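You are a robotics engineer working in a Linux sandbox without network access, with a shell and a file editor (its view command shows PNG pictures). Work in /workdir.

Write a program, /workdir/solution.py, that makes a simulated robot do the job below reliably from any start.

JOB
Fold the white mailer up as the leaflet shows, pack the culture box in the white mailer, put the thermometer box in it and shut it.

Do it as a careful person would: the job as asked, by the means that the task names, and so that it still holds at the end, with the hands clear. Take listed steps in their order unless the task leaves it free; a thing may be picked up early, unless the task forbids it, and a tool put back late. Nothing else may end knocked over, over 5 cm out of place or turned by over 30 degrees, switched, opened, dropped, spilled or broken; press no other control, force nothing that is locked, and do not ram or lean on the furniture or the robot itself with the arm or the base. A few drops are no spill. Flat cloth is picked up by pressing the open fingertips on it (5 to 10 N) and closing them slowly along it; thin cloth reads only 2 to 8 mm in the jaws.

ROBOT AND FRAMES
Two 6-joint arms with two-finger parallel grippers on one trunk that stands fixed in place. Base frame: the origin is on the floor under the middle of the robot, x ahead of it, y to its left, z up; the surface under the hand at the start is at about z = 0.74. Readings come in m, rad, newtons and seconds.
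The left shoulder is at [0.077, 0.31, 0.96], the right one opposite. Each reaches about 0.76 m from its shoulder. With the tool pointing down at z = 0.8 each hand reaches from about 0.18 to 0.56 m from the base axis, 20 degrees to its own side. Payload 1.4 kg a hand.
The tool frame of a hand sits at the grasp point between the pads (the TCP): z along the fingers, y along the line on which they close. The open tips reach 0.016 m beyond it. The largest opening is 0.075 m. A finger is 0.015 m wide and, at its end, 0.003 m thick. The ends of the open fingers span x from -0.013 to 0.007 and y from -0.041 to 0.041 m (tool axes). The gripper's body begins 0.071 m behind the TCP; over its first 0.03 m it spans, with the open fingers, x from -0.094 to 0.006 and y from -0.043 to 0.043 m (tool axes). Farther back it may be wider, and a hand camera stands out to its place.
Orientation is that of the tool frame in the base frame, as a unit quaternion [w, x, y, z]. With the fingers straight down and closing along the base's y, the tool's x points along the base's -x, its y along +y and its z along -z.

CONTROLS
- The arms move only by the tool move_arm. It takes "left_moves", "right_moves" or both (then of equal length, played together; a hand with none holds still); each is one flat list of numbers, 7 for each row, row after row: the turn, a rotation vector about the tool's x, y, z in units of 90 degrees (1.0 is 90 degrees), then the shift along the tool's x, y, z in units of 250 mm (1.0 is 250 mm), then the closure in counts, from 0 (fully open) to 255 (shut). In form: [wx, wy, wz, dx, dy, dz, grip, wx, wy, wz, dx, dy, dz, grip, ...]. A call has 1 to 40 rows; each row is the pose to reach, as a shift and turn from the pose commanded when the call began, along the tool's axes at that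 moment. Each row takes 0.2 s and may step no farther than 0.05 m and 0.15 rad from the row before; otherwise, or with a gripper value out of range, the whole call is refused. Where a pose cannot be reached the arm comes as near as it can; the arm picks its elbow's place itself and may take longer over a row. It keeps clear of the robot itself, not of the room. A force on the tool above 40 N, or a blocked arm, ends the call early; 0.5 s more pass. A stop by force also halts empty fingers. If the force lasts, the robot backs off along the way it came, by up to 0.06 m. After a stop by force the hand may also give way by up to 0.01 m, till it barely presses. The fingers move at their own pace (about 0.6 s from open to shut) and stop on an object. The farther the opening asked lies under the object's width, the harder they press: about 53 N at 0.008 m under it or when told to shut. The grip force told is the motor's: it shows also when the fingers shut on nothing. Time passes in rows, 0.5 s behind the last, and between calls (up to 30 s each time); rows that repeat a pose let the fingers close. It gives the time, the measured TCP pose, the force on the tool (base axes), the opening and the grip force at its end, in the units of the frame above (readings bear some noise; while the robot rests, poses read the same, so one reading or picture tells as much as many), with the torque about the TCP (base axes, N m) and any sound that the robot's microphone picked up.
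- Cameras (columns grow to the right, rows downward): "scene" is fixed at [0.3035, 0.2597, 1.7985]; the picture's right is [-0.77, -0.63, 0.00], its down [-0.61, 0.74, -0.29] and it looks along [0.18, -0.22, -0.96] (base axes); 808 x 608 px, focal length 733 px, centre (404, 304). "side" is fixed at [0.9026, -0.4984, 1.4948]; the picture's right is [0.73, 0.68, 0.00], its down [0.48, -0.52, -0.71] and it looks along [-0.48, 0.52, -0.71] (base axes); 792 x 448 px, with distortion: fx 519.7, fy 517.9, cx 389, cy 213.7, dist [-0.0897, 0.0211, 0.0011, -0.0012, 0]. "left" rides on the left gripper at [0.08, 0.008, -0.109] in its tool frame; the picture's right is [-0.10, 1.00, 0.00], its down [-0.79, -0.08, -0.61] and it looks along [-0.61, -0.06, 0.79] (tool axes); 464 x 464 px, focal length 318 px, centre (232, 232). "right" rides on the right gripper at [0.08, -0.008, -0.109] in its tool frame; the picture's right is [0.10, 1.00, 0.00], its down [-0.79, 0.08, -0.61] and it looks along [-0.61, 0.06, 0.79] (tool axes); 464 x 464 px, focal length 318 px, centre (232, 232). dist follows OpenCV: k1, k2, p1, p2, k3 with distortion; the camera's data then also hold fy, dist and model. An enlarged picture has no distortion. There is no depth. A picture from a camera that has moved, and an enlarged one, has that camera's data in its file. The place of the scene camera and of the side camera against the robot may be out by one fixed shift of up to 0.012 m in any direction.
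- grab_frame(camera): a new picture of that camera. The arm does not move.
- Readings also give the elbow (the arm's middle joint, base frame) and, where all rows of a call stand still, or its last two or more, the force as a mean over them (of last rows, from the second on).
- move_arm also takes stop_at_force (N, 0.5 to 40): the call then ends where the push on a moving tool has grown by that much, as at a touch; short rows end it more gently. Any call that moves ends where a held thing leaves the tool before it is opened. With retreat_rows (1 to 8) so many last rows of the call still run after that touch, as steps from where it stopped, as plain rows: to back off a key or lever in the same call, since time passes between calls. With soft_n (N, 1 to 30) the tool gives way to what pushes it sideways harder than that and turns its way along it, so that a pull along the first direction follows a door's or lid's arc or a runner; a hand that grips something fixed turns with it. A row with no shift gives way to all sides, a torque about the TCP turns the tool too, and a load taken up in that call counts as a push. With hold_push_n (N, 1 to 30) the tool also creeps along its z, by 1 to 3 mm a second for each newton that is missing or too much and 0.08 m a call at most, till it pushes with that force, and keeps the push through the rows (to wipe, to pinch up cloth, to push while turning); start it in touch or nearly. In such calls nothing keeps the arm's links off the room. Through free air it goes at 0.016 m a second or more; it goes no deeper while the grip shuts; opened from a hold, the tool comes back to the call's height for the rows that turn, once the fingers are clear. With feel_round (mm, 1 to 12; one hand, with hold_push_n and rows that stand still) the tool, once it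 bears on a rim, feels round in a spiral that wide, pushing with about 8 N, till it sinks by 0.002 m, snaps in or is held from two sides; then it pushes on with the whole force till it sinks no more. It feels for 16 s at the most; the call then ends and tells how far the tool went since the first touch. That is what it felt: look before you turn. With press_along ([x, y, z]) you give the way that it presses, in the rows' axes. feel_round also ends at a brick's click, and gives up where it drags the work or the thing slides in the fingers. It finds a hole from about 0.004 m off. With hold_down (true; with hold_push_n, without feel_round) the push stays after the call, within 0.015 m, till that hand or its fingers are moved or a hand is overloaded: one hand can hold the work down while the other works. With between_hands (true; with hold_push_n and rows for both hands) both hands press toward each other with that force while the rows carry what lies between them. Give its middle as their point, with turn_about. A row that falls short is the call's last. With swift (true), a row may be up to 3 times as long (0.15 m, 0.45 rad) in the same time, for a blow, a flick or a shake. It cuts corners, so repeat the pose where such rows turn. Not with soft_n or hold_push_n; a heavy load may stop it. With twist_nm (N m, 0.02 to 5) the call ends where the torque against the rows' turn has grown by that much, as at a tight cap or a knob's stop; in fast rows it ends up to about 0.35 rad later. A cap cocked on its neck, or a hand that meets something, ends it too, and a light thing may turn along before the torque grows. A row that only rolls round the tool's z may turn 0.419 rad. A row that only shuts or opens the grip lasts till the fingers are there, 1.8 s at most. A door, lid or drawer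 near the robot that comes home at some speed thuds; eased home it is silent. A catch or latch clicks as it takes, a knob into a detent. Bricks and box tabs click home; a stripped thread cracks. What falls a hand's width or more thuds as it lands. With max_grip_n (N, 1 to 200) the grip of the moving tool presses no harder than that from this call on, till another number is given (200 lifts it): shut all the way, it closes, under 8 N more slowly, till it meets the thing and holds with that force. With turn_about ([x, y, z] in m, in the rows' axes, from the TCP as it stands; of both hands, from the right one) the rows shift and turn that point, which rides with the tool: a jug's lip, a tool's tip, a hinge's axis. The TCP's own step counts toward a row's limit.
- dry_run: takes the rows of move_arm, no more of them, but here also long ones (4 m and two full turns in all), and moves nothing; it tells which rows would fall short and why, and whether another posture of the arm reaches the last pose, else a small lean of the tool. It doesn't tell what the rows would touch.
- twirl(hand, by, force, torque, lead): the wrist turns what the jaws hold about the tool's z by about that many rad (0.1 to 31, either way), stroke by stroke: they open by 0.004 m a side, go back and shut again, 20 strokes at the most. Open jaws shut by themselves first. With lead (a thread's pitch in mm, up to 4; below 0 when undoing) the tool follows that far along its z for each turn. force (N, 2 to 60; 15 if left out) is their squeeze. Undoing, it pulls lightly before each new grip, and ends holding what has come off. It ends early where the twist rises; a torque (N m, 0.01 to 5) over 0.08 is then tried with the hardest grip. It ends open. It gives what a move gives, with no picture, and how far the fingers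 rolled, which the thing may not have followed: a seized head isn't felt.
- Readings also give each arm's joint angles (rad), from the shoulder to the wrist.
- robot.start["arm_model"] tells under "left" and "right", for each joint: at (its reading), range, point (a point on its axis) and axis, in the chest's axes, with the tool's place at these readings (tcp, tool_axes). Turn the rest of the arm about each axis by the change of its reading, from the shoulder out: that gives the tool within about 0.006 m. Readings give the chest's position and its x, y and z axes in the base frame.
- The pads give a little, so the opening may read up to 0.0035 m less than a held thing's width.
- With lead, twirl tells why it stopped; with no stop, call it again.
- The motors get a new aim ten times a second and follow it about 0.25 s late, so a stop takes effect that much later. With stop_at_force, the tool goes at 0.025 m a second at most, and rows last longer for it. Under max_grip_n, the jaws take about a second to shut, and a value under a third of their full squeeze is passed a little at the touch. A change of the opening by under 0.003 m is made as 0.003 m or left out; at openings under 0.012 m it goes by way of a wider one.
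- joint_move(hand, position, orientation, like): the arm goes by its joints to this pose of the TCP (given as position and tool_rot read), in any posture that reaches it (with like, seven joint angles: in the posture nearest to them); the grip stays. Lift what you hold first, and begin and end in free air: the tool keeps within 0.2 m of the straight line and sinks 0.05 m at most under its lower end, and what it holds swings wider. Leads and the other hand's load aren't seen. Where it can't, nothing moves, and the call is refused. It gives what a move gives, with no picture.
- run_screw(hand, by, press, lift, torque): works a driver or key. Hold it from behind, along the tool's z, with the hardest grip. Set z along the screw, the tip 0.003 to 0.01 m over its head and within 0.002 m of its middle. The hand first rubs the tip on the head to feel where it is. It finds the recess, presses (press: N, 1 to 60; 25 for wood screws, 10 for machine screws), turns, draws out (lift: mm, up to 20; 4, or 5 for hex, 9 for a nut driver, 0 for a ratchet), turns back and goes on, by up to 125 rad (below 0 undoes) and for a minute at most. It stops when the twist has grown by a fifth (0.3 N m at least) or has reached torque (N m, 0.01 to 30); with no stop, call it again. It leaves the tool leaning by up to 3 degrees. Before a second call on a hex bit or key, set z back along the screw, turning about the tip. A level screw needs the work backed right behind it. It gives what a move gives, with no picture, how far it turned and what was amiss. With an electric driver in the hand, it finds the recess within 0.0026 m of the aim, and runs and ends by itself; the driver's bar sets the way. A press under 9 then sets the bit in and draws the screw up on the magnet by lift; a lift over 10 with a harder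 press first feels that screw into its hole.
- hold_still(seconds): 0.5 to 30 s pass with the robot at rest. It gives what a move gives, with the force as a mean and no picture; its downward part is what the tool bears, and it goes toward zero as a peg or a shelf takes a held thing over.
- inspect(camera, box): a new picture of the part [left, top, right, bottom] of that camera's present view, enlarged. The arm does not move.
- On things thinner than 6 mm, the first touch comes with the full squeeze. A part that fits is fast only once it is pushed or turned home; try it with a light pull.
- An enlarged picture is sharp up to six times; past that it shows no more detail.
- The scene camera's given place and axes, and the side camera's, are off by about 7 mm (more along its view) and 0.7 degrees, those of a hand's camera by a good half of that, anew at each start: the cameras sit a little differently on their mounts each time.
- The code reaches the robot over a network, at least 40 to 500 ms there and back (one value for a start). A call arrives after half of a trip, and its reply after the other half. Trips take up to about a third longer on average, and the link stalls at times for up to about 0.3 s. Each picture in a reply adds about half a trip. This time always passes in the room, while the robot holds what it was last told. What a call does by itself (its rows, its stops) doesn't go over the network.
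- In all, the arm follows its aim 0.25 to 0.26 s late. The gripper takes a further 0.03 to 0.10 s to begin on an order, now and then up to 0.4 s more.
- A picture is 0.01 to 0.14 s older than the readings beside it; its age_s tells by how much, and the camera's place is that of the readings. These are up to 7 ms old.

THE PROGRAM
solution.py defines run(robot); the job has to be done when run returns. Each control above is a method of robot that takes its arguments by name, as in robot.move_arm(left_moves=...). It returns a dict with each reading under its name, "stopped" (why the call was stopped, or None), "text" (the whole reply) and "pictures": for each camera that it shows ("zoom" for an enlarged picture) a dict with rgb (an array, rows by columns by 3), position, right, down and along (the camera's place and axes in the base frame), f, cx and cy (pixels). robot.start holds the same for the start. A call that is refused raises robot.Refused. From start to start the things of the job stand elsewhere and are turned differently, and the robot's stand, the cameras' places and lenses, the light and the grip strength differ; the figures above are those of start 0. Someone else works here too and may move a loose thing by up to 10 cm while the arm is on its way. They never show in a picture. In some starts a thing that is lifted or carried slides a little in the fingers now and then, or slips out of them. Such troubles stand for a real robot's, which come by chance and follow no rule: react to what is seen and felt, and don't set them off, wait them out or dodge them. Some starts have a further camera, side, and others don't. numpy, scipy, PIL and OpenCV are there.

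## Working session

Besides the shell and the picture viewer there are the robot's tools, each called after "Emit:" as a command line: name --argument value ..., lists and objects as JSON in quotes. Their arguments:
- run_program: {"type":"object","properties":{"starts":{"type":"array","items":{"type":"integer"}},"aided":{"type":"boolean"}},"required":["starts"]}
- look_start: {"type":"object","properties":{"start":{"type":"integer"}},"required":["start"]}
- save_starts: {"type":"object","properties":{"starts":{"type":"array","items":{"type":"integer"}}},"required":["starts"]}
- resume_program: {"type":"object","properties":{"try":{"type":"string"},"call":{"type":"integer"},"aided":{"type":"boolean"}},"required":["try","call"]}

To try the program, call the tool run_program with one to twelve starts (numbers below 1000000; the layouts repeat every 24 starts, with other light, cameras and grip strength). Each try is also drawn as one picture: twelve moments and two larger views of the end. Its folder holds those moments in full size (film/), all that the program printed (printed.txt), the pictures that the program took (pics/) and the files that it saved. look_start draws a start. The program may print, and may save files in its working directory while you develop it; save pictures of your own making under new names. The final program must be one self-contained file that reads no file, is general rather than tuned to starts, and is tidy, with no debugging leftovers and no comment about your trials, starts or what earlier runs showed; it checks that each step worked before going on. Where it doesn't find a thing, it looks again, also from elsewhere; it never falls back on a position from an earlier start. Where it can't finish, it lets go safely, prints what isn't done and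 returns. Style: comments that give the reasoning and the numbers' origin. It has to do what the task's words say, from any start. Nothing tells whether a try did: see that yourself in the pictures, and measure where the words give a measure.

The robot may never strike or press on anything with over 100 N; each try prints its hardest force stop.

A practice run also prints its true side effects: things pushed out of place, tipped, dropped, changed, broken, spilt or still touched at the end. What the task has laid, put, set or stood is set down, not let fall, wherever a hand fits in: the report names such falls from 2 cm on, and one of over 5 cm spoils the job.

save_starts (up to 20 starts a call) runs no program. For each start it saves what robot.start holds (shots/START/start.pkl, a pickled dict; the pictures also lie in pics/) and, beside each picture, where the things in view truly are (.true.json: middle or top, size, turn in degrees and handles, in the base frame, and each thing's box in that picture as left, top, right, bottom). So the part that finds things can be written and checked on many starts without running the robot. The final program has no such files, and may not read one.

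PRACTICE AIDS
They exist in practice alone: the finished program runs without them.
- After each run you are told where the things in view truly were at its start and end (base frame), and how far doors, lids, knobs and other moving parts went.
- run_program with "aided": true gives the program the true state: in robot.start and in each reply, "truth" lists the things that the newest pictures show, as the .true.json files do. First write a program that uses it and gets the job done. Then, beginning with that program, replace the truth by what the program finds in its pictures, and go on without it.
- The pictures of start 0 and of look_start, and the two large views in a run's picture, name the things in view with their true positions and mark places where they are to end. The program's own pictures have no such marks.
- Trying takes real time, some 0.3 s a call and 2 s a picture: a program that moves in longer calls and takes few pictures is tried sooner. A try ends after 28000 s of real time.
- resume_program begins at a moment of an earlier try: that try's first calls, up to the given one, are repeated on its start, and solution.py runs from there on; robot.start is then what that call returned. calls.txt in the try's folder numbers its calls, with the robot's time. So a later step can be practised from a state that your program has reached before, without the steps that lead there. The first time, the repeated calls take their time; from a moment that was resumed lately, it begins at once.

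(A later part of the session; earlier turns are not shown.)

```bash
cd /workdir && cat src/c_see.py src/c_shape.py
```

```text
from b_model import *


# ---------------------------------------------------------------- pictures
class Picture:
    """One picture with its pinhole camera; pose has the axes right, down, along."""

    def __init__(self, data):
        self.rgb = np.ascontiguousarray(data["rgb"])
        self.f, self.centre = data["f"], np.array([data["cx"], data["cy"]]) - 0.5
        if data.get("dist") is not None:
            had = np.array([[self.f, 0, self.centre[0]], [0, data.get("fy", self.f), self.centre[1]], [0, 0, 1]])
            wanted = had.copy()
            wanted[1, 1] = self.f
            self.rgb = cv2.undistort(self.rgb, had, np.asarray(data["dist"], float), None, wanted)
        u, _, vt = np.linalg.svd(np.stack([data["right"], data["down"], data["along"]], 1))
        self.told = pose(u @ vt, data["position"])
        self.pose = self.told
        self.hidden = np.zeros(self.rgb.shape[:2], np.uint8)
        # The wood is brown and the board white: the blue channel parts them best.
        self.blue = cv2.GaussianBlur(self.rgb[..., 2].astype(np.float32), (0, 0), 0.7)

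    def project(self, pts, at=None):
        p = apply(inv(self.pose if at is None else at), pts)
        return self.centre + self.f * p[..., :2] / np.maximum(p[..., 2:], 0.01)

    def on_plane(self, uv, z):
        uv = np.asarray(uv, float)
        rays = np.concatenate([(uv - self.centre) / self.f, np.ones(uv.shape[:-1] + (1,))], -1) @ self.pose[:3, :3].T
        return self.pose[:3, 3] + rays * (z - self.pose[2, 3]) / np.minimum(rays[..., 2:], -1e-3)

    def hide(self, parts, margin):
        """Mark the pixels that these convex pieces cover, and a margin in pixels round them."""
        for part in parts:
            depth = apply(inv(self.pose), part)[:, 2]
            if depth.max() > 0.02:
                hull = cv2.convexHull(np.clip(self.project(part), -9999, 9999).astype(np.int32))
                cv2.fillConvexPoly(self.hidden, hull, 1)
                cv2.polylines(self.hidden, [hull], True, 1, 2 * margin + 1)

    def usable(self, uv):
        h, w = self.hidden.shape
        x, y = np.round(uv[..., 0]).astype(int), np.round(uv[..., 1]).astype(int)
        within = (x > 1) & (y > 1) & (x < w - 2) & (y < h - 2)
        return within & (self.hidden[np.clip(y, 0, h - 1), np.clip(x, 0, w - 1)] == 0)


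def sample(image, uv):
    uv = uv.astype(np.float32)
    return cv2.remap(image, uv[..., 0], uv[..., 1], cv2.INTER_LINEAR, borderMode=cv2.BORDER_REPLICATE)


def picture_normals(pic, pts, normals, tangents):
    """Pixels of rim points, and the rim's outward normals in the picture."""
    uv = pic.project(pts)
    t = pic.project(pts + 1e-3 * tangents) - uv
    n = np.stack([t[:, 1], -t[:, 0]], 1) / np.maximum(np.linalg.norm(t, axis=1), 1e-9)[:, None]
    flip = np.sum(n * (pic.project(pts + 1e-3 * normals) - uv), 1) < 0
    n[flip] *= -1
    return uv, n


def seek_rim(pic, uv, n, reach):
    """Along each normal, the nearest strong step from white board to something darker."""
    steps = np.arange(-reach - 2, reach + 2.01, 0.5 if reach < 8 else 1.0)
    k = 2 if reach < 8 else 1
    line = uv[:, None] + steps[None, :, None] * n[:, None]
    v = sample(pic.blue, line)
    drop = (v[:, :-2 * k] - v[:, 2 * k:]) * pic.usable(line)[:, k:-k]
    strength = drop / (v[:, :-2 * k] + 25)
    score = np.minimum(strength, 0.25) * (1 - 0.5 * (steps[k:-k] / (reach + 2)) ** 2)
    score[:, 1:-1] *= (drop[:, 1:-1] >= drop[:, :-2]) & (drop[:, 1:-1] >= drop[:, 2:])
    i = np.argmax(score[:, 1:-1], 1) + 1
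    rows = np.arange(len(uv))
    a, b, c = drop[rows, i - 1], drop[rows, i], drop[rows, i + 1]
    fine = np.clip(0.5 * (a - c) / np.minimum(a - 2 * b + c, -1e-6), -0.5, 0.5)
    offset = steps[k:-k][i] + fine * (steps[1] - steps[0])
    return uv + offset[:, None] * n, (score[rows, i] > 0.06) & pic.usable(uv)


def solve(residuals, x, prior, scale, rounds=4):
    """Gauss-Newton with Cauchy weights; prior(x) gives further residuals in sigmas.

    Returns the solution and the information matrix of the data alone.
    """
    x = np.array(x, float)
    for _ in range(rounds):
        r, p = residuals(x), prior(x)
        nudged = [x + 1e-5 * e for e in np.eye(len(x))]
        j = np.stack([residuals(y) - r for y in nudged], 1) / 1e-5
        jp = np.stack([prior(y) - p for y in nudged], 1) / 1e-5
        w = 1 / (1 + (r / scale) ** 2) / scale ** 2
        information = j.T @ (w[:, None] * j)
        x -= np.linalg.solve(information + jp.T @ jp, j.T @ (w * r) + jp.T @ p)
    return x, information


RIM, RIM_OUT = blank_outline(0.004)
# How far a hand camera may sit off its told place (rad, m): the task's figures.
MOUNT_SIGMA = np.array([0.005] * 3 + [0.003, 0.003, 0.005])


def place_camera(pic, base, reaches=(40, 40, 25, 15, 8, 4, 3, 3)):
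    """Move a picture's camera till the flat blank at base fits what it shows.

    Returns the information matrix of the camera's pose (a twist in its own frame)
    and the share of the rim in view that was found within a pixel.
    """
    pts, out = apply(base, RIM), RIM_OUT @ base[:3, :3].T
    start = pic.pose
    x = np.zeros(6)
    sigma = np.array([0.06] * 3 + [0.015] * 3)
    for reach in reaches:
        uv, n = picture_normals(pic, pts, out, np.cross(EZ, out))
        seen, ok = seek_rim(pic, uv, n, reach)
        if ok.sum() < 20:
            return np.zeros((6, 6)), 0.0
        x, information = solve(lambda v: np.sum((pic.project(pts[ok], start @ twist(v)) - seen[ok]) * n[ok], 1),
                               x, lambda v: v / sigma, max(0.6, reach / 5), 3)
        pic.pose = start @ twist(x)
    miss = np.abs(np.sum((pic.project(pts) - seen) * n, 1))
    return information, np.sum(ok & (miss < 1)) / max(1, pic.usable(uv).sum())


def finger_rim(opening):
    """Points, outward normals and tangents of the fingers' outline as their own camera sees it.

    The shape (mm) was fitted to hand-camera pictures at several openings. The fingers
    travel 4.4 % farther than the opening reads, as their pads overlap when shut.
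    """
    half = 522 * opening
    back, thick = [-10, -5, 0, 6, 12, 20, 30, 40], [2.9, 3.8, 4.7, 5.7, 7.0, 10.4, 14.6, 18.8]
    rim = []
    for s in (1, -1):
        for b in np.arange(-10, 38, 2.0):
            t, t1 = np.interp([b, b + 1], back, thick)
            rim.append([(6.5, s * (half + t), -b), (0, s, 0), (0, s * (t1 - t), -1)])
        if opening > 0.03:
            rim += [[(-6 - k, s * (half - 1.26 + 0.071 * k), 16 - k), (0, -s, 0), (-1, 0, -1)] for k in range(3, 45, 3)]
        rim += [[(6.5, s * (half + (1.2 if opening > 0.03 else 0.3)), 16.6), (1, 0, 1), (0, 1, 0)]] * 3
    rim = np.array(rim, float)
    return rim[:, 0] / 1000, rim[:, 1], rim[:, 2]


def fit_mount(shots, mount):
    """The camera's true place on its hand, from the fingers' outline in (picture, opening) pairs."""
    x = np.zeros(6)
    views = []
    for pic, opening in shots:
        view = copy.copy(pic)
        view.hidden = np.zeros_like(pic.hidden)
        view.blue = cv2.GaussianBlur(pic.rgb[..., 0].astype(np.float32), (0, 0), 0.7)
        views.append((view, finger_rim(opening)))
    for reach in (24, 24, 14, 8, 4, 3, 3):
        found = []
        for view, (pts, normals, tangents) in views:
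            view.pose = mount @ twist(x)
            uv, n = picture_normals(view, pts, normals, tangents)
            seen, ok = seek_rim(view, uv, -n, reach)
            found.append((view, pts[ok], seen[ok], n[ok]))
        x, information = solve(
            lambda v: np.concatenate([np.sum((w.project(p, mount @ twist(v)) - s) * n, 1) for w, p, s, n in found]),
            x, lambda v: v / MOUNT_SIGMA, max(0.5, reach / 5), 3)
    return x, information / len(shots)


def slid(base, v):
    """A pose on the table, turned by v[0] and shifted by v[1:3] in its own axes."""
    return base @ pose(turn(EZ, v[0]), [v[1], v[2], 0])


def top_view(cell):
    """A grid of points on the plane of the table, rows along y and columns along x."""
    xs, ys = np.meshgrid(np.arange(-0.1, 1.1, cell), np.arange(-0.7, 0.7, cell))
    return np.stack([xs, ys, np.full(xs.shape, TABLE)], -1)


def find_mailer(pic, base, angles, most):
    """Rough pose of the mailer, anywhere and turned from base by most degrees at most:
    its outline is matched to the white patches of a top view."""
    cell, half = 0.005, 68
    grid = top_view(cell)
    uv = pic.project(grid)
    known = pic.usable(uv)
    blue = sample(cv2.blur(pic.blue, (3, 3)), uv)
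    level = cv2.threshold(blue[known].astype(np.uint8), 0, 255, cv2.THRESH_OTSU)[0]
    white = np.where(known, np.where(blue > level, 1, -1), 0).astype(np.float32)
    best = (-np.inf,)
    for yaw in np.radians(np.arange(-most, most, 3)):
        turned = slid(base, [yaw, 0, 0])
        shape = np.zeros((2 * half + 1, 2 * half + 1), np.uint8)
        for corners in panel_corners(turned, angles):
            seen = pic.on_plane(pic.project(corners), TABLE) - base[:3, 3]
            cv2.fillPoly(shape, [np.round(16 * (seen[:, :2] / cell + half)).astype(np.int32)], 1, shift=4)
        inner_band = shape - cv2.erode(shape, np.ones((7, 7), np.uint8))
        outer_band = cv2.dilate(shape, np.ones((7, 7), np.uint8)) - shape
        template = (0.2 * shape + inner_band - outer_band.astype(float)).astype(np.float32)
        match = cv2.matchTemplate(white, template / np.abs(template).sum(), cv2.TM_CCORR)
        _, score, _, (i, j) = cv2.minMaxLoc(match)
        if score > best[0]:
            best = (score, pose(turned[:3, :3], grid[j + half, i + half]))
    return best[1]


def board_colour(pic, base):
    """How a camera shows the white of the flat blank."""
    uv = pic.project(apply(base, RIM - 0.008 * RIM_OUT))
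    x, y = np.round(uv[pic.usable(uv)]).astype(int).T
    return np.median(pic.rgb[y, x], 0)


def place_blank(pic, base, reaches=(20, 12, 6, 3, 3)):
    """Slide the flat blank till it fits the picture; also gives the share of its rim that was found."""
    for reach in reaches:
        out = RIM_OUT @ base[:3, :3].T
        uv, n = picture_normals(pic, apply(base, RIM), out, np.cross(EZ, out))
        seen, ok = seek_rim(pic, uv, n, reach)

        def misses(v):
            return np.sum((pic.project(apply(slid(base, v), RIM[ok])) - seen[ok]) * n[ok], 1)

        x, _ = solve(misses, np.zeros(3), lambda v: v / 0.1, max(0.6, reach / 5), 3)
        share = np.sum(np.abs(misses(x)) < 2) / max(1, pic.usable(uv).sum())
        base = slid(base, x)
    return base, share
from c_see import *

# ------------------------------------------------ the mailer, partly folded
NAMES = list(PANELS)


def lineage(name):
    """A panel and those between it and the floor."""
    return [] if name is None else [name] + lineage(PANELS[name][0])


# MOVED[i, j]: crease j carries panel i.
MOVED = np.array([[crease in lineage(name) for crease in CREASES] for name in NAMES])


def blank_map():
    """Which panel covers each square millimetre of the flat blank (-1 for none)."""
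    grid = np.stack(np.meshgrid(np.arange(-320, 320), np.arange(-320, 320), indexing="ij"), -1) / 1000 + 0.0005
    labels = np.full(grid.shape[:2], -1)
    for i, name in enumerate(NAMES):
        labels[inside(PANELS[name][3], grid)] = i
    for slot in SLOTS:
        labels[inside(slot, grid)] = -1
    return labels


BLANK_MAP = blank_map()


def panel_under(pts):
    cells = np.clip(np.floor(pts * 1000) + 320, 0, 639).astype(int)
    return BLANK_MAP[cells[..., 0], cells[..., 1]]


def panel_edges(step=0.005):
    """Points on all panels' edges: place, outward normal, panel, and whether the edge is a cut."""
    found = [along_outline(PANELS[name][3], step) + (i,) for i, name in enumerate(NAMES)]
    found += [along_outline(slot, step) + (0,) for slot in SLOTS]
    pts, out = (np.concatenate([f[k] for f in found]) for k in (0, 1))
    owner = np.concatenate([np.full(len(f[0]), f[2]) for f in found])
    kin = np.array([[PANELS[a][0] == b or PANELS[b][0] == a or a == b for b in NAMES] + [False] for a in NAMES])
    return np.c_[pts, np.zeros(len(pts))], np.c_[out, np.zeros(len(pts))], owner, ~kin[owner, panel_under(pts + 0.002 * out)]


EDGE_AT, EDGE_OUT, EDGE_OWNER, EDGE_CUT = panel_edges()


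def board_depth(pic, poses, uv):
    """How deep in the picture the nearest board lies at these pixels (inf for none)."""
    cameras = np.linalg.inv(poses) @ pic.pose
    rays = np.c_[(uv - pic.centre) / pic.f, np.ones(len(uv))] @ cameras[:, :3, :3].transpose(0, 2, 1)
    eyes = cameras[:, None, :3, 3]
    depth = (np.clip(eyes[..., 2], 0, BOARD) - eyes[..., 2]) / (rays[..., 2] + 1e-12)
    hit = panel_under(eyes[..., :2] + depth[..., None] * rays[..., :2]) == np.arange(len(NAMES))[:, None]
    return np.where(hit & (depth > 0), depth, np.inf).min(0)


def expected_steps(pic, base, angles):
    """Where a picture should step from white board to dark: to the table, or to a cut edge,
    which shows the brown flutes. Gives points, pixels, normals towards the dark, and panels."""
    poses = panel_poses(base, angles)
    poses = np.array([poses[name] for name in NAMES])
    r, eye = poses[EDGE_OWNER, :3, :3], pic.pose[:3, 3]
    middle = np.einsum("nij,nj->ni", r, EDGE_AT + EZ * BOARD / 2) + poses[EDGE_OWNER, :3, 3]
    out = np.einsum("nij,nj->ni", r, EDGE_OUT)
    face = r[:, :, 2] * np.sign(np.sum(r[:, :, 2] * (eye - middle), 1))[:, None]
    near, far = middle + face * BOARD / 2, middle - face * BOARD / 2
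    uv, n = picture_normals(pic, near, out - 0.05 * face * np.sign(np.sum(out * (eye - middle), 1))[:, None],
                            np.cross(face, out))
    far_uv = pic.project(far)
    width = np.maximum(np.sum((far_uv - uv) * n, 1), 0)
    within, beyond = board_depth(pic, poses, np.r_[uv - 2.5 * n, uv + (width[:, None] + 2.5) * n]).reshape(2, -1)
    shown = (np.minimum(within, beyond) > (near - eye) @ pic.pose[:3, 2] - 0.006) & pic.usable(uv)
    band = EDGE_CUT & (width > 1.5)
    first = shown & np.isfinite(within) & (band | np.isinf(beyond) & (EDGE_CUT | (width < 1.5)))
    second = shown & band & np.isfinite(beyond)
    third = shown & ~EDGE_CUT & (width >= 1.5) & np.isinf(beyond)
    return (np.r_[near[first], far[second | third]], np.r_[uv[first], far_uv[second | third]],
            np.r_[n[first], (n * np.where(second, -1, 1)[:, None])[second | third]],
            np.r_[EDGE_OWNER[first], EDGE_OWNER[second | third]])


def step_strength(pic, uv, n, slack=1.5):
    """1 where a clear step to the dark lies within slack pixels, down to 0 where there is none."""
    if not len(uv):
        return np.zeros(0)
    offsets = np.arange(-slack - 1.5, slack + 1.51, 1.0)
    v = sample(pic.blue, uv[:, None] + offsets[None, :, None] * n[:, None])
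    return np.clip(((v[:, :-3] - v[:, 3:]) / (v[:, :-3] + 25)).max(1) / 0.2, 0, 1)


def fit_shape(pics, base, angles, give, reaches=(12, 6, 3, 3)):
    """Slide the mailer and turn its creases, each by about its give (rad) at most, till it fits the
    pictures. The first camera is taken as exact; the others, on the hands, may give a little."""
    start = np.array([angles.get(name, 0.0) for name in CREASES])
    a, count = start.copy(), 3 + len(CREASES)
    pics = [copy.copy(pic) for pic in pics]
    sigma = np.r_[0.1, 0.02, 0.02, [give[name] for name in CREASES], np.tile([0.005] * 3 + [0.0015] * 3, len(pics) - 1)]
    given = np.zeros(len(sigma) - count)
    for reach in reaches:
        poses = panel_poses(base, dict(zip(CREASES, a)))
        pivots = np.array([base[:3, 3]] + [apply(poses[name], PANELS[name][1]) for name in CREASES])
        axes = np.array([EZ] + [poses[name][:3, :3] @ PANELS[name][2] for name in CREASES])
        rows, misses = [np.zeros((0, len(sigma)))], [[]]
        for k, pic in enumerate(pics):
            pts, uv, n, owner = expected_steps(pic, base, dict(zip(CREASES, a)))
            if len(pts) < 10:
                continue
            seen, ok = seek_rim(pic, uv, n, reach)
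            ways = np.zeros((len(pts), len(sigma), 3))
            swings = np.cross(axes, pts[:, None] - pivots)
            ways[:, 0], ways[:, 1:3], ways[:, 3:count] = swings[:, 0], base[:3, :2].T, swings[:, 1:] * MOVED[owner][..., None]
            if k:
                own = count + 6 * (k - 1)
                ways[:, own:own + 3] = np.cross(pts[:, None] - pic.pose[:3, 3], pic.pose[:3, :3].T)
                ways[:, own + 3:own + 6] = -pic.pose[:3, :3].T
            rows.append(np.sum((pic.project(pts[:, None] + 1e-4 * ways) - uv[:, None]) * n[:, None], 2)[ok] / 1e-4)
            misses.append(np.sum((seen - uv) * n, 1)[ok])
        j, miss = np.concatenate(rows), np.concatenate(misses)
        scale, x = max(0.7, reach / 4), np.zeros(len(sigma))
        for _ in range(4):
            # Points on one edge err together, so each counts as if it were 3 times less sure.
            w = 1 / (1 + ((miss - j @ x) / scale) ** 2) / (3 * scale) ** 2
            x = np.linalg.solve(j.T @ (w[:, None] * j) + np.diag(sigma ** -2),
                                j.T @ (w * miss) + np.r_[0, 0, 0, start - a, -given] / sigma ** 2)
        base, a, given = slid(base, x), a + x[3:count], given + x[count:]
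        for pic, v in zip(pics[1:], x[count:].reshape(-1, 6)):
            pic.pose = pic.pose @ twist(v)
    return Shape(pics, base, dict(zip(CREASES, a)))


class Shape:
    """A pose of the mailer with its creases' angles, and how well the pictures bear it out."""

    def __init__(self, pics, base, angles, slack=1.5):
        self.pics, self.base, self.angles = pics, base, angles
        steps = [expected_steps(pic, base, angles) for pic in pics]
        self.owner = np.concatenate([s[3] for s in steps])
        self.strength = np.concatenate([step_strength(pic, s[1], s[2], slack) for pic, s in zip(pics, steps)])
        self.score = np.sum(self.strength - 0.5)

    def share(self, *names):
        """The share of these panels' edges (of all, if none is named) that the pictures show."""
        mine = np.isin(self.owner, [NAMES.index(name) for name in names or NAMES])
        return self.strength[mine].sum() / max(mine.sum(), 5)

    def searched(self, give, crease, low, high):
        """The best fit with one crease anywhere between two angles (degrees)."""
        tried = np.radians(np.arange(low, high + 1, 1.5 if crease in ("back", "lid") else 3))
        scores = np.array([Shape(self.pics, self.base, {**self.angles, crease: a}, 3).score for a in tried])
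        padded = np.r_[-np.inf, scores, -np.inf]
        peaks = sorted(np.flatnonzero((scores >= padded[:-2]) & (scores > padded[2:])), key=lambda i: -scores[i])
        fits = [fit_shape(self.pics, self.base, {**self.angles, crease: tried[i]}, give) for i in peaks[:2]]
        return max([self] + fits, key=lambda shape: shape.score)
```

```bash
cd /workdir && cat src/c_things.py src/d_rig.py
```

```text
from c_shape import *

# --------------------------------------------------------------- the boxes
# A box's frame lies in its middle, x along its length. Sizes (m) were measured in pictures.
CULTURE, THERMOMETER = "culture box", "thermometer box"
SIZES = {CULTURE: np.array([0.085, 0.052, 0.018]), THERMOMETER: np.array([0.14, 0.032, 0.018])}
# Which of a twist's six numbers are free: for a box that lies flat, and for one between the pads.
LYING, HELD = [2, 3, 4], [1, 3, 4, 5]


def corners_of(name, t):
    return apply(t, box_corners(*[(-s / 2, s / 2) for s in SIZES[name]]))


def hues(pic, white):
    """Logarithms of red, green and blue against the board's white; the offset quiets the grain in the dark."""
    return np.moveaxis(np.log(cv2.GaussianBlur(pic.rgb.astype(np.float32), (0, 0), 0.8) / white + 0.1), -1, 0)


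def tinted(pic, name, white):
    """A copy of a picture that is bright where it shows a box's colour. Pink is the only colour here
    with much red and more blue than green, and the box's green the only one with little of both."""
    r, g, b = hues(pic, white)
    strength = np.minimum(r - g - 0.15, 2.5 * (b - g + 0.08)) if name == CULTURE else np.minimum(g - r, 2.5 * (g - b - 0.05))
    view = copy.copy(pic)
    view.blue = (200 * np.clip(strength / 0.4, 0, 1)).astype(np.float32)
    return view


def box_outline(pic, name, t, mailer):
    """Points on a box's outline that the mailer does not hide, their pixels, and the outward normals there."""
    corners = corners_of(name, t)
    ring = corners[cv2.convexHull(pic.project(corners).astype(np.float32), returnPoints=False).ravel()]
    pts, tangents = [], []
    for a, b in zip(ring, np.roll(ring, -1, 0)):
        n = int(np.linalg.norm(b - a) / 0.004)
        pts += [a + (b - a) * (i + 0.5) / n for i in range(n)]
        tangents += [unit(b - a)] * n
    pts = np.array(pts)
    uv, n = picture_normals(pic, pts, pts - t[:3, 3], np.array(tangents))
    shown = pic.usable(uv) & (board_depth(pic, mailer, uv) > apply(inv(pic.pose), pts)[:, 2] - 0.006)
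    return pts[shown], uv[shown], n[shown]


def fit_box(views, name, t, mailer, free=LYING, reaches=(0.02, 0.012, 0.006, 0.003, 0.003)):
    """Move a box till its outline fits the tinted views; each reach is in m. Returns its pose,
    the length of outline (m) that was found, and the share which that is of the part in view."""
    def moved(v):
        full = np.zeros(6)
        full[free] = v
        return t @ twist(full)

    sigma = np.array([0.3] * 3 + [0.02] * 3)[free]
    for reach in reaches:
        found = []
        for view in views:
            pts, uv, n = box_outline(view, name, t, mailer)
            if len(pts) > 5:
                pixel = np.linalg.norm(t[:3, 3] - view.pose[:3, 3]) / view.f
                seen, ok = seek_rim(view, uv, n, int(np.clip(reach / pixel, 2, 40)))
                found.append((view, pts[ok], seen[ok], n[ok], pixel))
        if sum(len(f[1]) for f in found) < 8:
            return t, 0.0, 0.0
        x, _ = solve(lambda v: np.concatenate([pixel * np.sum((view.project(apply(moved(v) @ inv(t), pts)) - seen) * n, 1)
                                               for view, pts, seen, n, pixel in found]),
                     np.zeros(len(free)), lambda v: v / sigma, reach / 3, 3)
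        t = moved(x)
    strength = np.concatenate([step_strength(view, *box_outline(view, name, t, mailer)[1:], max(1.5, 0.0015 / pixel))
                               for view, *_, pixel in found])
    return t, 0.004 * strength.sum(), strength.sum() / max(1, len(strength))


def seek_box(view, name, mailer):
    """The best fit of a box, lying at the table's height, to any patch of its colour in a tinted view."""
    size = SIZES[name]
    mask = ((view.blue > 70) & (view.hidden == 0)).astype(np.uint8)
    count, labels = cv2.connectedComponents(cv2.dilate(mask, np.ones((9, 9), np.uint8)))
    best = (None, 0.0, 0.0)
    for label in np.argsort(-np.bincount(labels[mask > 0], minlength=count))[:4]:
        uv = np.argwhere((labels == label) & (mask > 0))[:, ::-1]
        if len(uv) < 25:
            continue
        middle, sides, angle = cv2.minAreaRect(view.on_plane(uv, TABLE + 0.7 * size[2])[:, :2].astype(np.float32))
        if not 0.02 < max(sides) < size[0] + 0.06:
            continue
        for k in (0, 1):
            # Part of the box may be hidden, at either end.
            t, short = pose(turn(EZ, np.radians(angle + 90 * k)), [*middle, TABLE + size[2] / 2]), size[0] - sides[k]
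            for shift in (0,) if short < 0.015 else (-short / 2, short / 2):
                if sides[1 - k] < size[1] + 0.035:
                    fit = fit_box([view], name, slid(t, [0, shift, 0]), mailer)
                    best = max(best, fit, key=lambda f: f[1] * f[2] ** 2)
    return best


# --------------------------------------------------------------- the table
class Table:
    """A map of the table: where its wood reaches, and what stands on it beyond the job's things."""

    CELL = 0.005

    def __init__(self, views, covered):
        """views are (picture, white) pairs; covered are the outlines of things that lie on the table."""
        self.grid = top_view(self.CELL)
        wood, seen = np.zeros((2, *self.grid.shape[:2]), bool)
        for pic, white in views:
            uv = pic.project(self.grid)
            r, g, b = (sample(channel.astype(np.float32), uv) for channel in hues(pic, white))
            known = pic.usable(uv) & (apply(inv(pic.pose), self.grid)[..., 2] > 0.1)
            wood |= known & (r - b > 0.25) & (g - b > 0.07) & (r - g > 0.08)
            seen |= known
        things = self.drawn(covered)
        wood = cv2.morphologyEx(wood.astype(np.uint8), cv2.MORPH_OPEN, np.ones((5, 5), np.uint8))
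        # The table is the wood that lies round the things, and it has no bays.
        labels = cv2.connectedComponents(wood | cv2.dilate(things, np.ones((7, 7), np.uint8)))[1]
        mine = np.isin(labels, labels[things > 0]) & (wood > 0)
        top = self.drawn([self.grid[mine]])
        other = seen & (wood == 0) & (cv2.dilate(things, np.ones((7, 7), np.uint8)) == 0) & (self.grid[..., 0] > 0.55)
        other = cv2.morphologyEx(other.astype(np.uint8), cv2.MORPH_OPEN, np.ones((5, 5), np.uint8))
        self.inset, self.room = self.distances(top), self.distances(1 - other)
        ahead = np.abs(self.grid[..., 1]) < 0.25
        self.near = self.grid[..., 0][ahead & (top > 0)].min()
        self.far = self.grid[..., 0][(np.abs(self.grid[..., 1]) < 0.35) & (other > 0)].min(initial=1.0)

    def cells(self, pts):
        return np.clip(np.round((pts[..., :2] - self.grid[0, 0, :2]) / self.CELL), 0,
                       np.array(self.grid.shape[1::-1]) - 1).astype(np.int32)

    def drawn(self, outlines):
        mask = np.zeros(self.grid.shape[:2], np.uint8)
        for outline in outlines:
            cv2.fillConvexPoly(mask, cv2.convexHull(self.cells(outline)), 1)
        return mask

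    def distances(self, mask):
        return self.CELL * cv2.distanceTransform(mask, cv2.DIST_L2, 5)

    def read(self, field, pts):
        cells = self.cells(pts)
        return field[cells[..., 1], cells[..., 0]]
from c_things import *


# ------------------------------------------------- where the hands truly are
def gravity_torques(hand, q):
    """Rough torques of the arm's own weight; they only serve to scale its sag."""
    t, pts, axes = forward(hand, q)
    masses = np.array([0, 1.4, 1.0, 0.45, 0.4, 0.6])
    centres = np.array([pts[0], (pts[1] + pts[2]) / 2, (pts[2] + pts[3]) / 2, (pts[3] + pts[4]) / 2, pts[5],
                        apply(t, [-0.044, 0, -0.09])])
    moments = np.cumsum((masses[:, None] * centres)[::-1], 0)[::-1] - np.cumsum(masses[::-1])[::-1, None] * pts
    return -9.81 * (moments[:, 1] * axes[:, 0] - moments[:, 0] * axes[:, 1])


class Arm:
    """The readings come from the motors. What lies between them and the true tool pose is
    fitted at each start: the joints' zero errors, sag and play, and the place of the arm's foot."""

    # zero errors (rad), sag (rad / N m), play (rad), foot (rad, m): typical values and their spread
    MEAN = np.r_[np.zeros(6), [0, 7e-4, 5e-4, 9e-3, 0.012, 0], [-0.0023, -0.0012, -5e-4, -9e-4, -0.0025, -0.0013],
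                 [0, -0.015, 0, 0, 0, 0]]
    SIGMA = np.r_[[0.02, 0.015, 0.02, 0.05, 0.04, 0.03], [1e-6, 5e-4, 1e-3, 5e-3, 8e-3, 1e-6], np.full(6, 8e-4),
                  [0.006, 0.01, 0.015, 0.025, 0.025, 0.005]]
    # How far a command has to lead each joint before friction lets it move (rad), as read in free air.
    FRICTION = np.array([0.0065, 0.027, 0.019, 0.024, 0.016, 0.012])
    # The joints' stiffness (N m / rad), from the forces read while pressing on the table.
    STIFFNESS = np.array([70, 75, 70, 12, 10, 8])

    def __init__(self, hand):
        self.hand = hand
        self.errors = self.MEAN.copy()
        self.mount = None
        self.friction = self.FRICTION.copy()
        self.droop = np.zeros(6)
        self.q = None
        self.heading = np.zeros(6)
        self.command = None
        self.goal = None
        self.lags = []
        self.opening = OPEN
        self.grip_limit = 200
        self.sent = None
        self.carrying = self.jolted = False

    def foot(self, errors):
        shoulder = pose(None, LINES[self.hand][0][0])
        return shoulder @ twist(errors[18:]) @ inv(shoulder)

    def true_pose(self, q=None, heading=None, errors=None):
        q, heading = (self.q, self.heading) if q is None else (q, heading)
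        e = self.errors if errors is None else errors
        bent = q + e[:6] + e[6:12] * gravity_torques(self.hand, q) + e[12:18] * heading
        return self.foot(e) @ forward(self.hand, bent)[0]

    def motor_angles(self, t):
        """Motor angles that put the tool truly at t (play aside), and their margin to the limits."""
        e = self.errors
        q, margin = inverse(self.hand, inv(self.foot(e)) @ t)
        q = q - e[:6] - e[6:12] * gravity_torques(self.hand, q)
        return q, min(margin, (q - Q_MIN).min(), (Q_MAX - q).min())

    def tip(self):
        """Where the fingertip that the hand works with truly is."""
        return apply(self.true_pose(), [0, self.goal.y, TIP_Z])

    def miss(self):
        return self.goal.tip() - self.tip()

    def shortfall(self):
        """The further force that would bring the fingertip from where it is to where it should be."""
        t, pts, axes = forward(self.hand, self.q)
        levers = np.cross(axes, apply(t, [0, self.goal.y, TIP_Z]) - pts)
        return np.linalg.solve(levers.T @ (levers / self.STIFFNESS[:, None]), self.miss())

    def calibrate(self, told_mount, fingers, views):
        """Fit the errors to camera poses that were measured on the blank."""
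        def weight(information, floor):
            spread = np.linalg.inv(information + np.eye(6)) + np.diag(floor ** 2)
            return np.linalg.cholesky(np.linalg.inv(spread)).T

        # What the model leaves unexplained is about 2 mrad and 0.5 mm.
        weights = [weight(v[3], np.array([0.002] * 3 + [0.0005] * 3)) for v in views]
        finger_weight = weight(fingers[1], np.array([0.002] * 3 + [0.0005] * 3))

        def misses(x):
            errors, mount = self.MEAN + x[:24] * self.SIGMA, told_mount @ twist(x[24:] * MOUNT_SIGMA)
            out = [x, finger_weight @ (x[24:] * MOUNT_SIGMA - fingers[0])]
            for (q, heading, seen, _), w in zip(views, weights):
                d = inv(seen) @ self.true_pose(q, heading, errors) @ mount
                out.append(w @ np.r_[rotvec(d[:3, :3]), d[:3, 3]])
            return np.concatenate(out)

        fit = least_squares(misses, np.zeros(30), loss="soft_l1", f_scale=2.5, max_nfev=25)
        self.errors = self.MEAN + fit.x[:24] * self.SIGMA
        self.mount = told_mount @ twist(fit.x[24:] * MOUNT_SIGMA)
        return np.sqrt(np.mean(fit.fun[36:] ** 2))


class Trouble(Exception):
    """A step went wrong; the text says how."""


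def need(condition, otherwise):
    if not condition:
        raise Trouble(otherwise)


class Aim:
    """What a hand is to do at one moment: its true pose, its opening, and the force (base
    axes) with which it pushes at a fingertip, which lies at this y of the tool."""

    def __init__(self, t, gap, push=0, y=0.0):
        self.t, self.gap, self.push, self.y = t, gap, np.zeros(3) + push, y

    def tip(self):
        return apply(self.t, [0, self.y, TIP_Z])

    def towards(self, other, s):
        """Part of the way to another aim; the fingertip goes straight."""
        y = self.y + s * (other.y - self.y)
        r = blend(self.t, other.t, s)[:3, :3]
        tip = self.tip() + s * (other.tip() - self.tip())
        return Aim(pose(r, tip - r @ [0, y, TIP_Z]), self.gap + s * (other.gap - self.gap),
                   self.push + s * (other.push - self.push), y)

    def shifted(self, by):
        return Aim(pose(None, by) @ self.t, self.gap, y=self.y)

    def pushing(self, force):
        aim = copy.copy(self)
        aim.push = np.zeros(3) + force
        return aim


def through(start, aims, step=0.012):
    """One aim for each row of 0.2 s: at most step (m), and 6 rad or 600 N for each metre of it."""
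    path = []
    for b in aims:
        a = path[-1] if path else start
        d, turned = apart(a.t, b.t)
        n = int(max(d, turned / 6, np.linalg.norm(b.push - a.push) / 600, abs(b.gap - a.gap) / 2) / step) + 1
        path += [a.towards(b, (i + 1) / n) for i in range(n)]
    return path


class Rig:
    """Both arms, driven along true poses with their errors and friction allowed for."""

    def __init__(self, robot):
        self.robot = robot
        self.arms = {hand: Arm(hand) for hand in HANDS}
        self.reply = None
        self.clicks = 0
        self.note(robot.start)
        for hand, arm in self.arms.items():
            arm.mount = inv(self.read_pose(hand)) @ Picture(robot.start["pictures"][hand]).told

    def read_pose(self, hand):
        w, x, y, z = self.reply[hand + "_tool_rot"]
        return pose(Rotation.from_quat([x, y, z, w]).as_matrix(), self.reply[hand + "_position"])

    def note(self, reply):
        self.reply = reply
        self.clicks += sum(line.count("click") for line in reply["text"].splitlines() if line.startswith("heard"))
        for hand, arm in self.arms.items():
            arm.q = np.array(reply[hand + "_joint angles"])[[0, 1, 3, 4, 5, 6]]
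            arm.opening = reply[hand + "_gripper_width"]
        return reply

    def take_over(self, hand):
        """Rows count from the last command, which no reading tells: give one that is known."""
        arm = self.arms[hand]
        t = forward(hand, arm.q)[0]
        x, y, z, w = Rotation.from_matrix(t[:3, :3]).as_quat()
        self.note(self.robot.joint_move(hand=hand, position=t[:3, 3].tolist(), orientation=[w, x, y, z],
                                        like=np.insert(arm.q, 2, 0).tolist()))
        arm.command, arm.jolted = t, False
        self.resume(hand)

    def resume(self, hand):
        """Go on from where a hand truly is."""
        arm = self.arms[hand]
        arm.goal = Aim(arm.true_pose(), arm.goal.gap if arm.goal else OPEN)

    def commands(self, arm, path):
        """Joint commands for a path. The joints are springs with friction: each is led by its
        friction the way it moves, and by the twist that gives the wanted force."""
        mark, out = arm.motor_angles(arm.goal.t)[0], []
        for aim in path:
            q, margin = arm.motor_angles(aim.t)
            need(margin > -0.03, "the %s hand cannot reach %s" % (arm.hand, np.round(aim.tip(), 3)))
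            # A joint turns round only once the path has gone back by more than the readings' grain.
            moved = np.abs(q - mark) > np.where((q - mark) * arm.heading > 0, 0, 0.002)
            arm.heading = np.where(moved, np.sign(q - mark), arm.heading)
            mark = np.where(moved, q, mark)
            lead = arm.heading * (arm.friction - arm.errors[12:18]) - arm.droop
            t, pts, axes = forward(arm.hand, q)
            lead += np.cross(axes, apply(t, [0, aim.y, TIP_Z]) - pts) @ aim.push / arm.STIFFNESS
            out.append(np.r_[np.clip(q + lead, Q_MIN + 0.002, Q_MAX - 0.002), aim.gap])
        arm.goal = path[-1]
        return out

    def follow(self, rest=1, **paths):
        """Move the named hands along their paths, together; rest more rows let them settle."""
        wanted = [self.commands(self.arms[hand], path) for hand, path in paths.items()]
        steps = [np.array([qs[min(k, len(qs) - 1)] for qs in wanted]) for k in range(max(map(len, wanted)) + rest)]
        while steps:
            steps = self.play(list(paths), steps)

    def play(self, hands, steps):
        """One call of move_arm for the first of these joint commands; returns those still to do."""
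        arms = [self.arms[hand] for hand in hands]
        last = np.array([np.r_[inverse(arm.hand, arm.command)[0], q[6]] for arm, q in zip(arms, steps[0])])
        rows = []
        for step in steps:
            # Rows are put in where a step would pass the robot's limits of 0.05 m and 0.15 rad.
            gaps = [apart(forward(hand, a)[0], forward(hand, b)[0]) for hand, a, b in zip(hands, last, step)]
            n = max(max(int(d / 0.046), int(a / 0.14)) for d, a in gaps) + 1
            rows += [last + (step - last) * (i + 1) / n for i in range(n)]
            last = step
        moves = {}
        for k, arm in enumerate(arms):
            numbers = []
            for row in rows[:40]:
                t = forward(arm.hand, row[k])[0]
                d = inv(arm.command) @ t
                numbers += [*(rotvec(d[:3, :3]) / (np.pi / 2)), *(d[:3, 3] / 0.25), round(255 * np.clip(1 - row[k, 6] / OPEN, 0, 1))]
            moves[arm.hand + "_moves"] = [float(v) for v in numbers]
            arm.command, arm.sent = t, row[k]
        reply = self.note(self.robot.move_arm(**moves, max_grip_n=min(arm.grip_limit for arm in arms)))
        trouble = reply["stopped"] or next((key for key in reply if "out of reach" in key), None)
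        if not trouble:
            return rows[40:]
        if "now the measured one" not in trouble:
            for hand in hands:
                self.take_over(hand)
            raise Trouble(trouble)
        # A stop leaves both hands with commands that are known only roughly.
        for hand, arm in self.arms.items():
            arm.command, arm.jolted = self.read_pose(hand), True
        row = re.search(r"row (\d+)", trouble)
        if "held thing" in trouble and row and not any(arm.carrying for arm in arms):
            # A flap that slides off a pad counts as a lost load, which it is not.
            for hand, arm in self.arms.items():
                if hand not in hands and arm.goal.push.any():
                    self.play([hand], [arm.sent[None]] * 2)
            return rows[int(row.group(1)):]
        for hand in HANDS:
            self.resume(hand)
        raise Trouble(trouble)

    def go(self, hand, *aims, step=0.012, rest=1):
        self.follow(rest, **{hand: through(self.arms[hand].goal, aims, step)})

    def arrive(self, hand, *aims, step=0.012, within=0.0025):
        """Go through free air, and once or twice more if the fingertip ends too far off."""
        self.go(hand, *aims, step=step, rest=2)
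        for _ in range(2):
            if np.linalg.norm(self.arms[hand].miss()) > within:
                self.resume(hand)
                self.go(hand, aims[-1], rest=2)

    def swing(self, hand, target, start=None, step=0.035):
        """A path to an aim that is straight in the joints, for long ways through free air."""
        arm = self.arms[hand]
        start = start or arm.goal
        a, b = arm.motor_angles(start.t)[0], arm.motor_angles(target.t)[0]
        n = max(int(np.abs(b - a).max() / (3 * step)), int(apart(start.t, target.t)[0] / step)) + 1
        return [Aim(arm.true_pose(a + (b - a) * (i + 1) / n, 0), target.gap) for i in range(n - 1)] + [target]

    def learn_friction(self, hand):
        """After a move through free air, each joint trails its command by its friction and droop."""
        arm = self.arms[hand]
        arm.lags.append((arm.heading, inverse(hand, arm.command)[0] - arm.q))
        headings, lags = (np.array(v) for v in zip(*arm.lags))
        for i in range(6):
            rows = np.r_[np.c_[headings[:, i], -np.ones(len(lags))], np.eye(2)]
            arm.friction[i], arm.droop[i] = np.linalg.lstsq(rows, np.r_[lags[:, i], arm.FRICTION[i], 0], rcond=None)[0]

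    def hand_picture(self, hand):
        arm = self.arms[hand]
        pic = Picture(self.robot.grab_frame(camera=hand)["pictures"][hand])
        pic.pose = arm.true_pose() @ arm.mount
        pic.hide([apply(arm.true_pose(), p) for p in hand_parts(arm.opening)[:9]] + self.body(OTHER[hand]), 6)
        return pic

    def body(self, hand):
        """Convex pieces that cover a hand and its arm."""
        arm = self.arms[hand]
        t = arm.true_pose()
        _, pts, axes = forward(hand, arm.q)
        # The fifth joint's motor stands out ahead of the wrist.
        pts[5] += 0.07 * SIDE[hand] * axes[4]
        pts = apply(arm.foot(arm.errors), pts)
        ball = 0.05 * np.concatenate([np.eye(3), -np.eye(3), box_corners(*[(-0.577, 0.577)] * 3)])
        links = [np.concatenate([pts[i] + ball, pts[j] + ball]) for i, j in ((1, 2), (2, 3), (3, 5), (4, 5))]
        return [apply(t, p) for p in hand_parts(arm.opening)] + links
```

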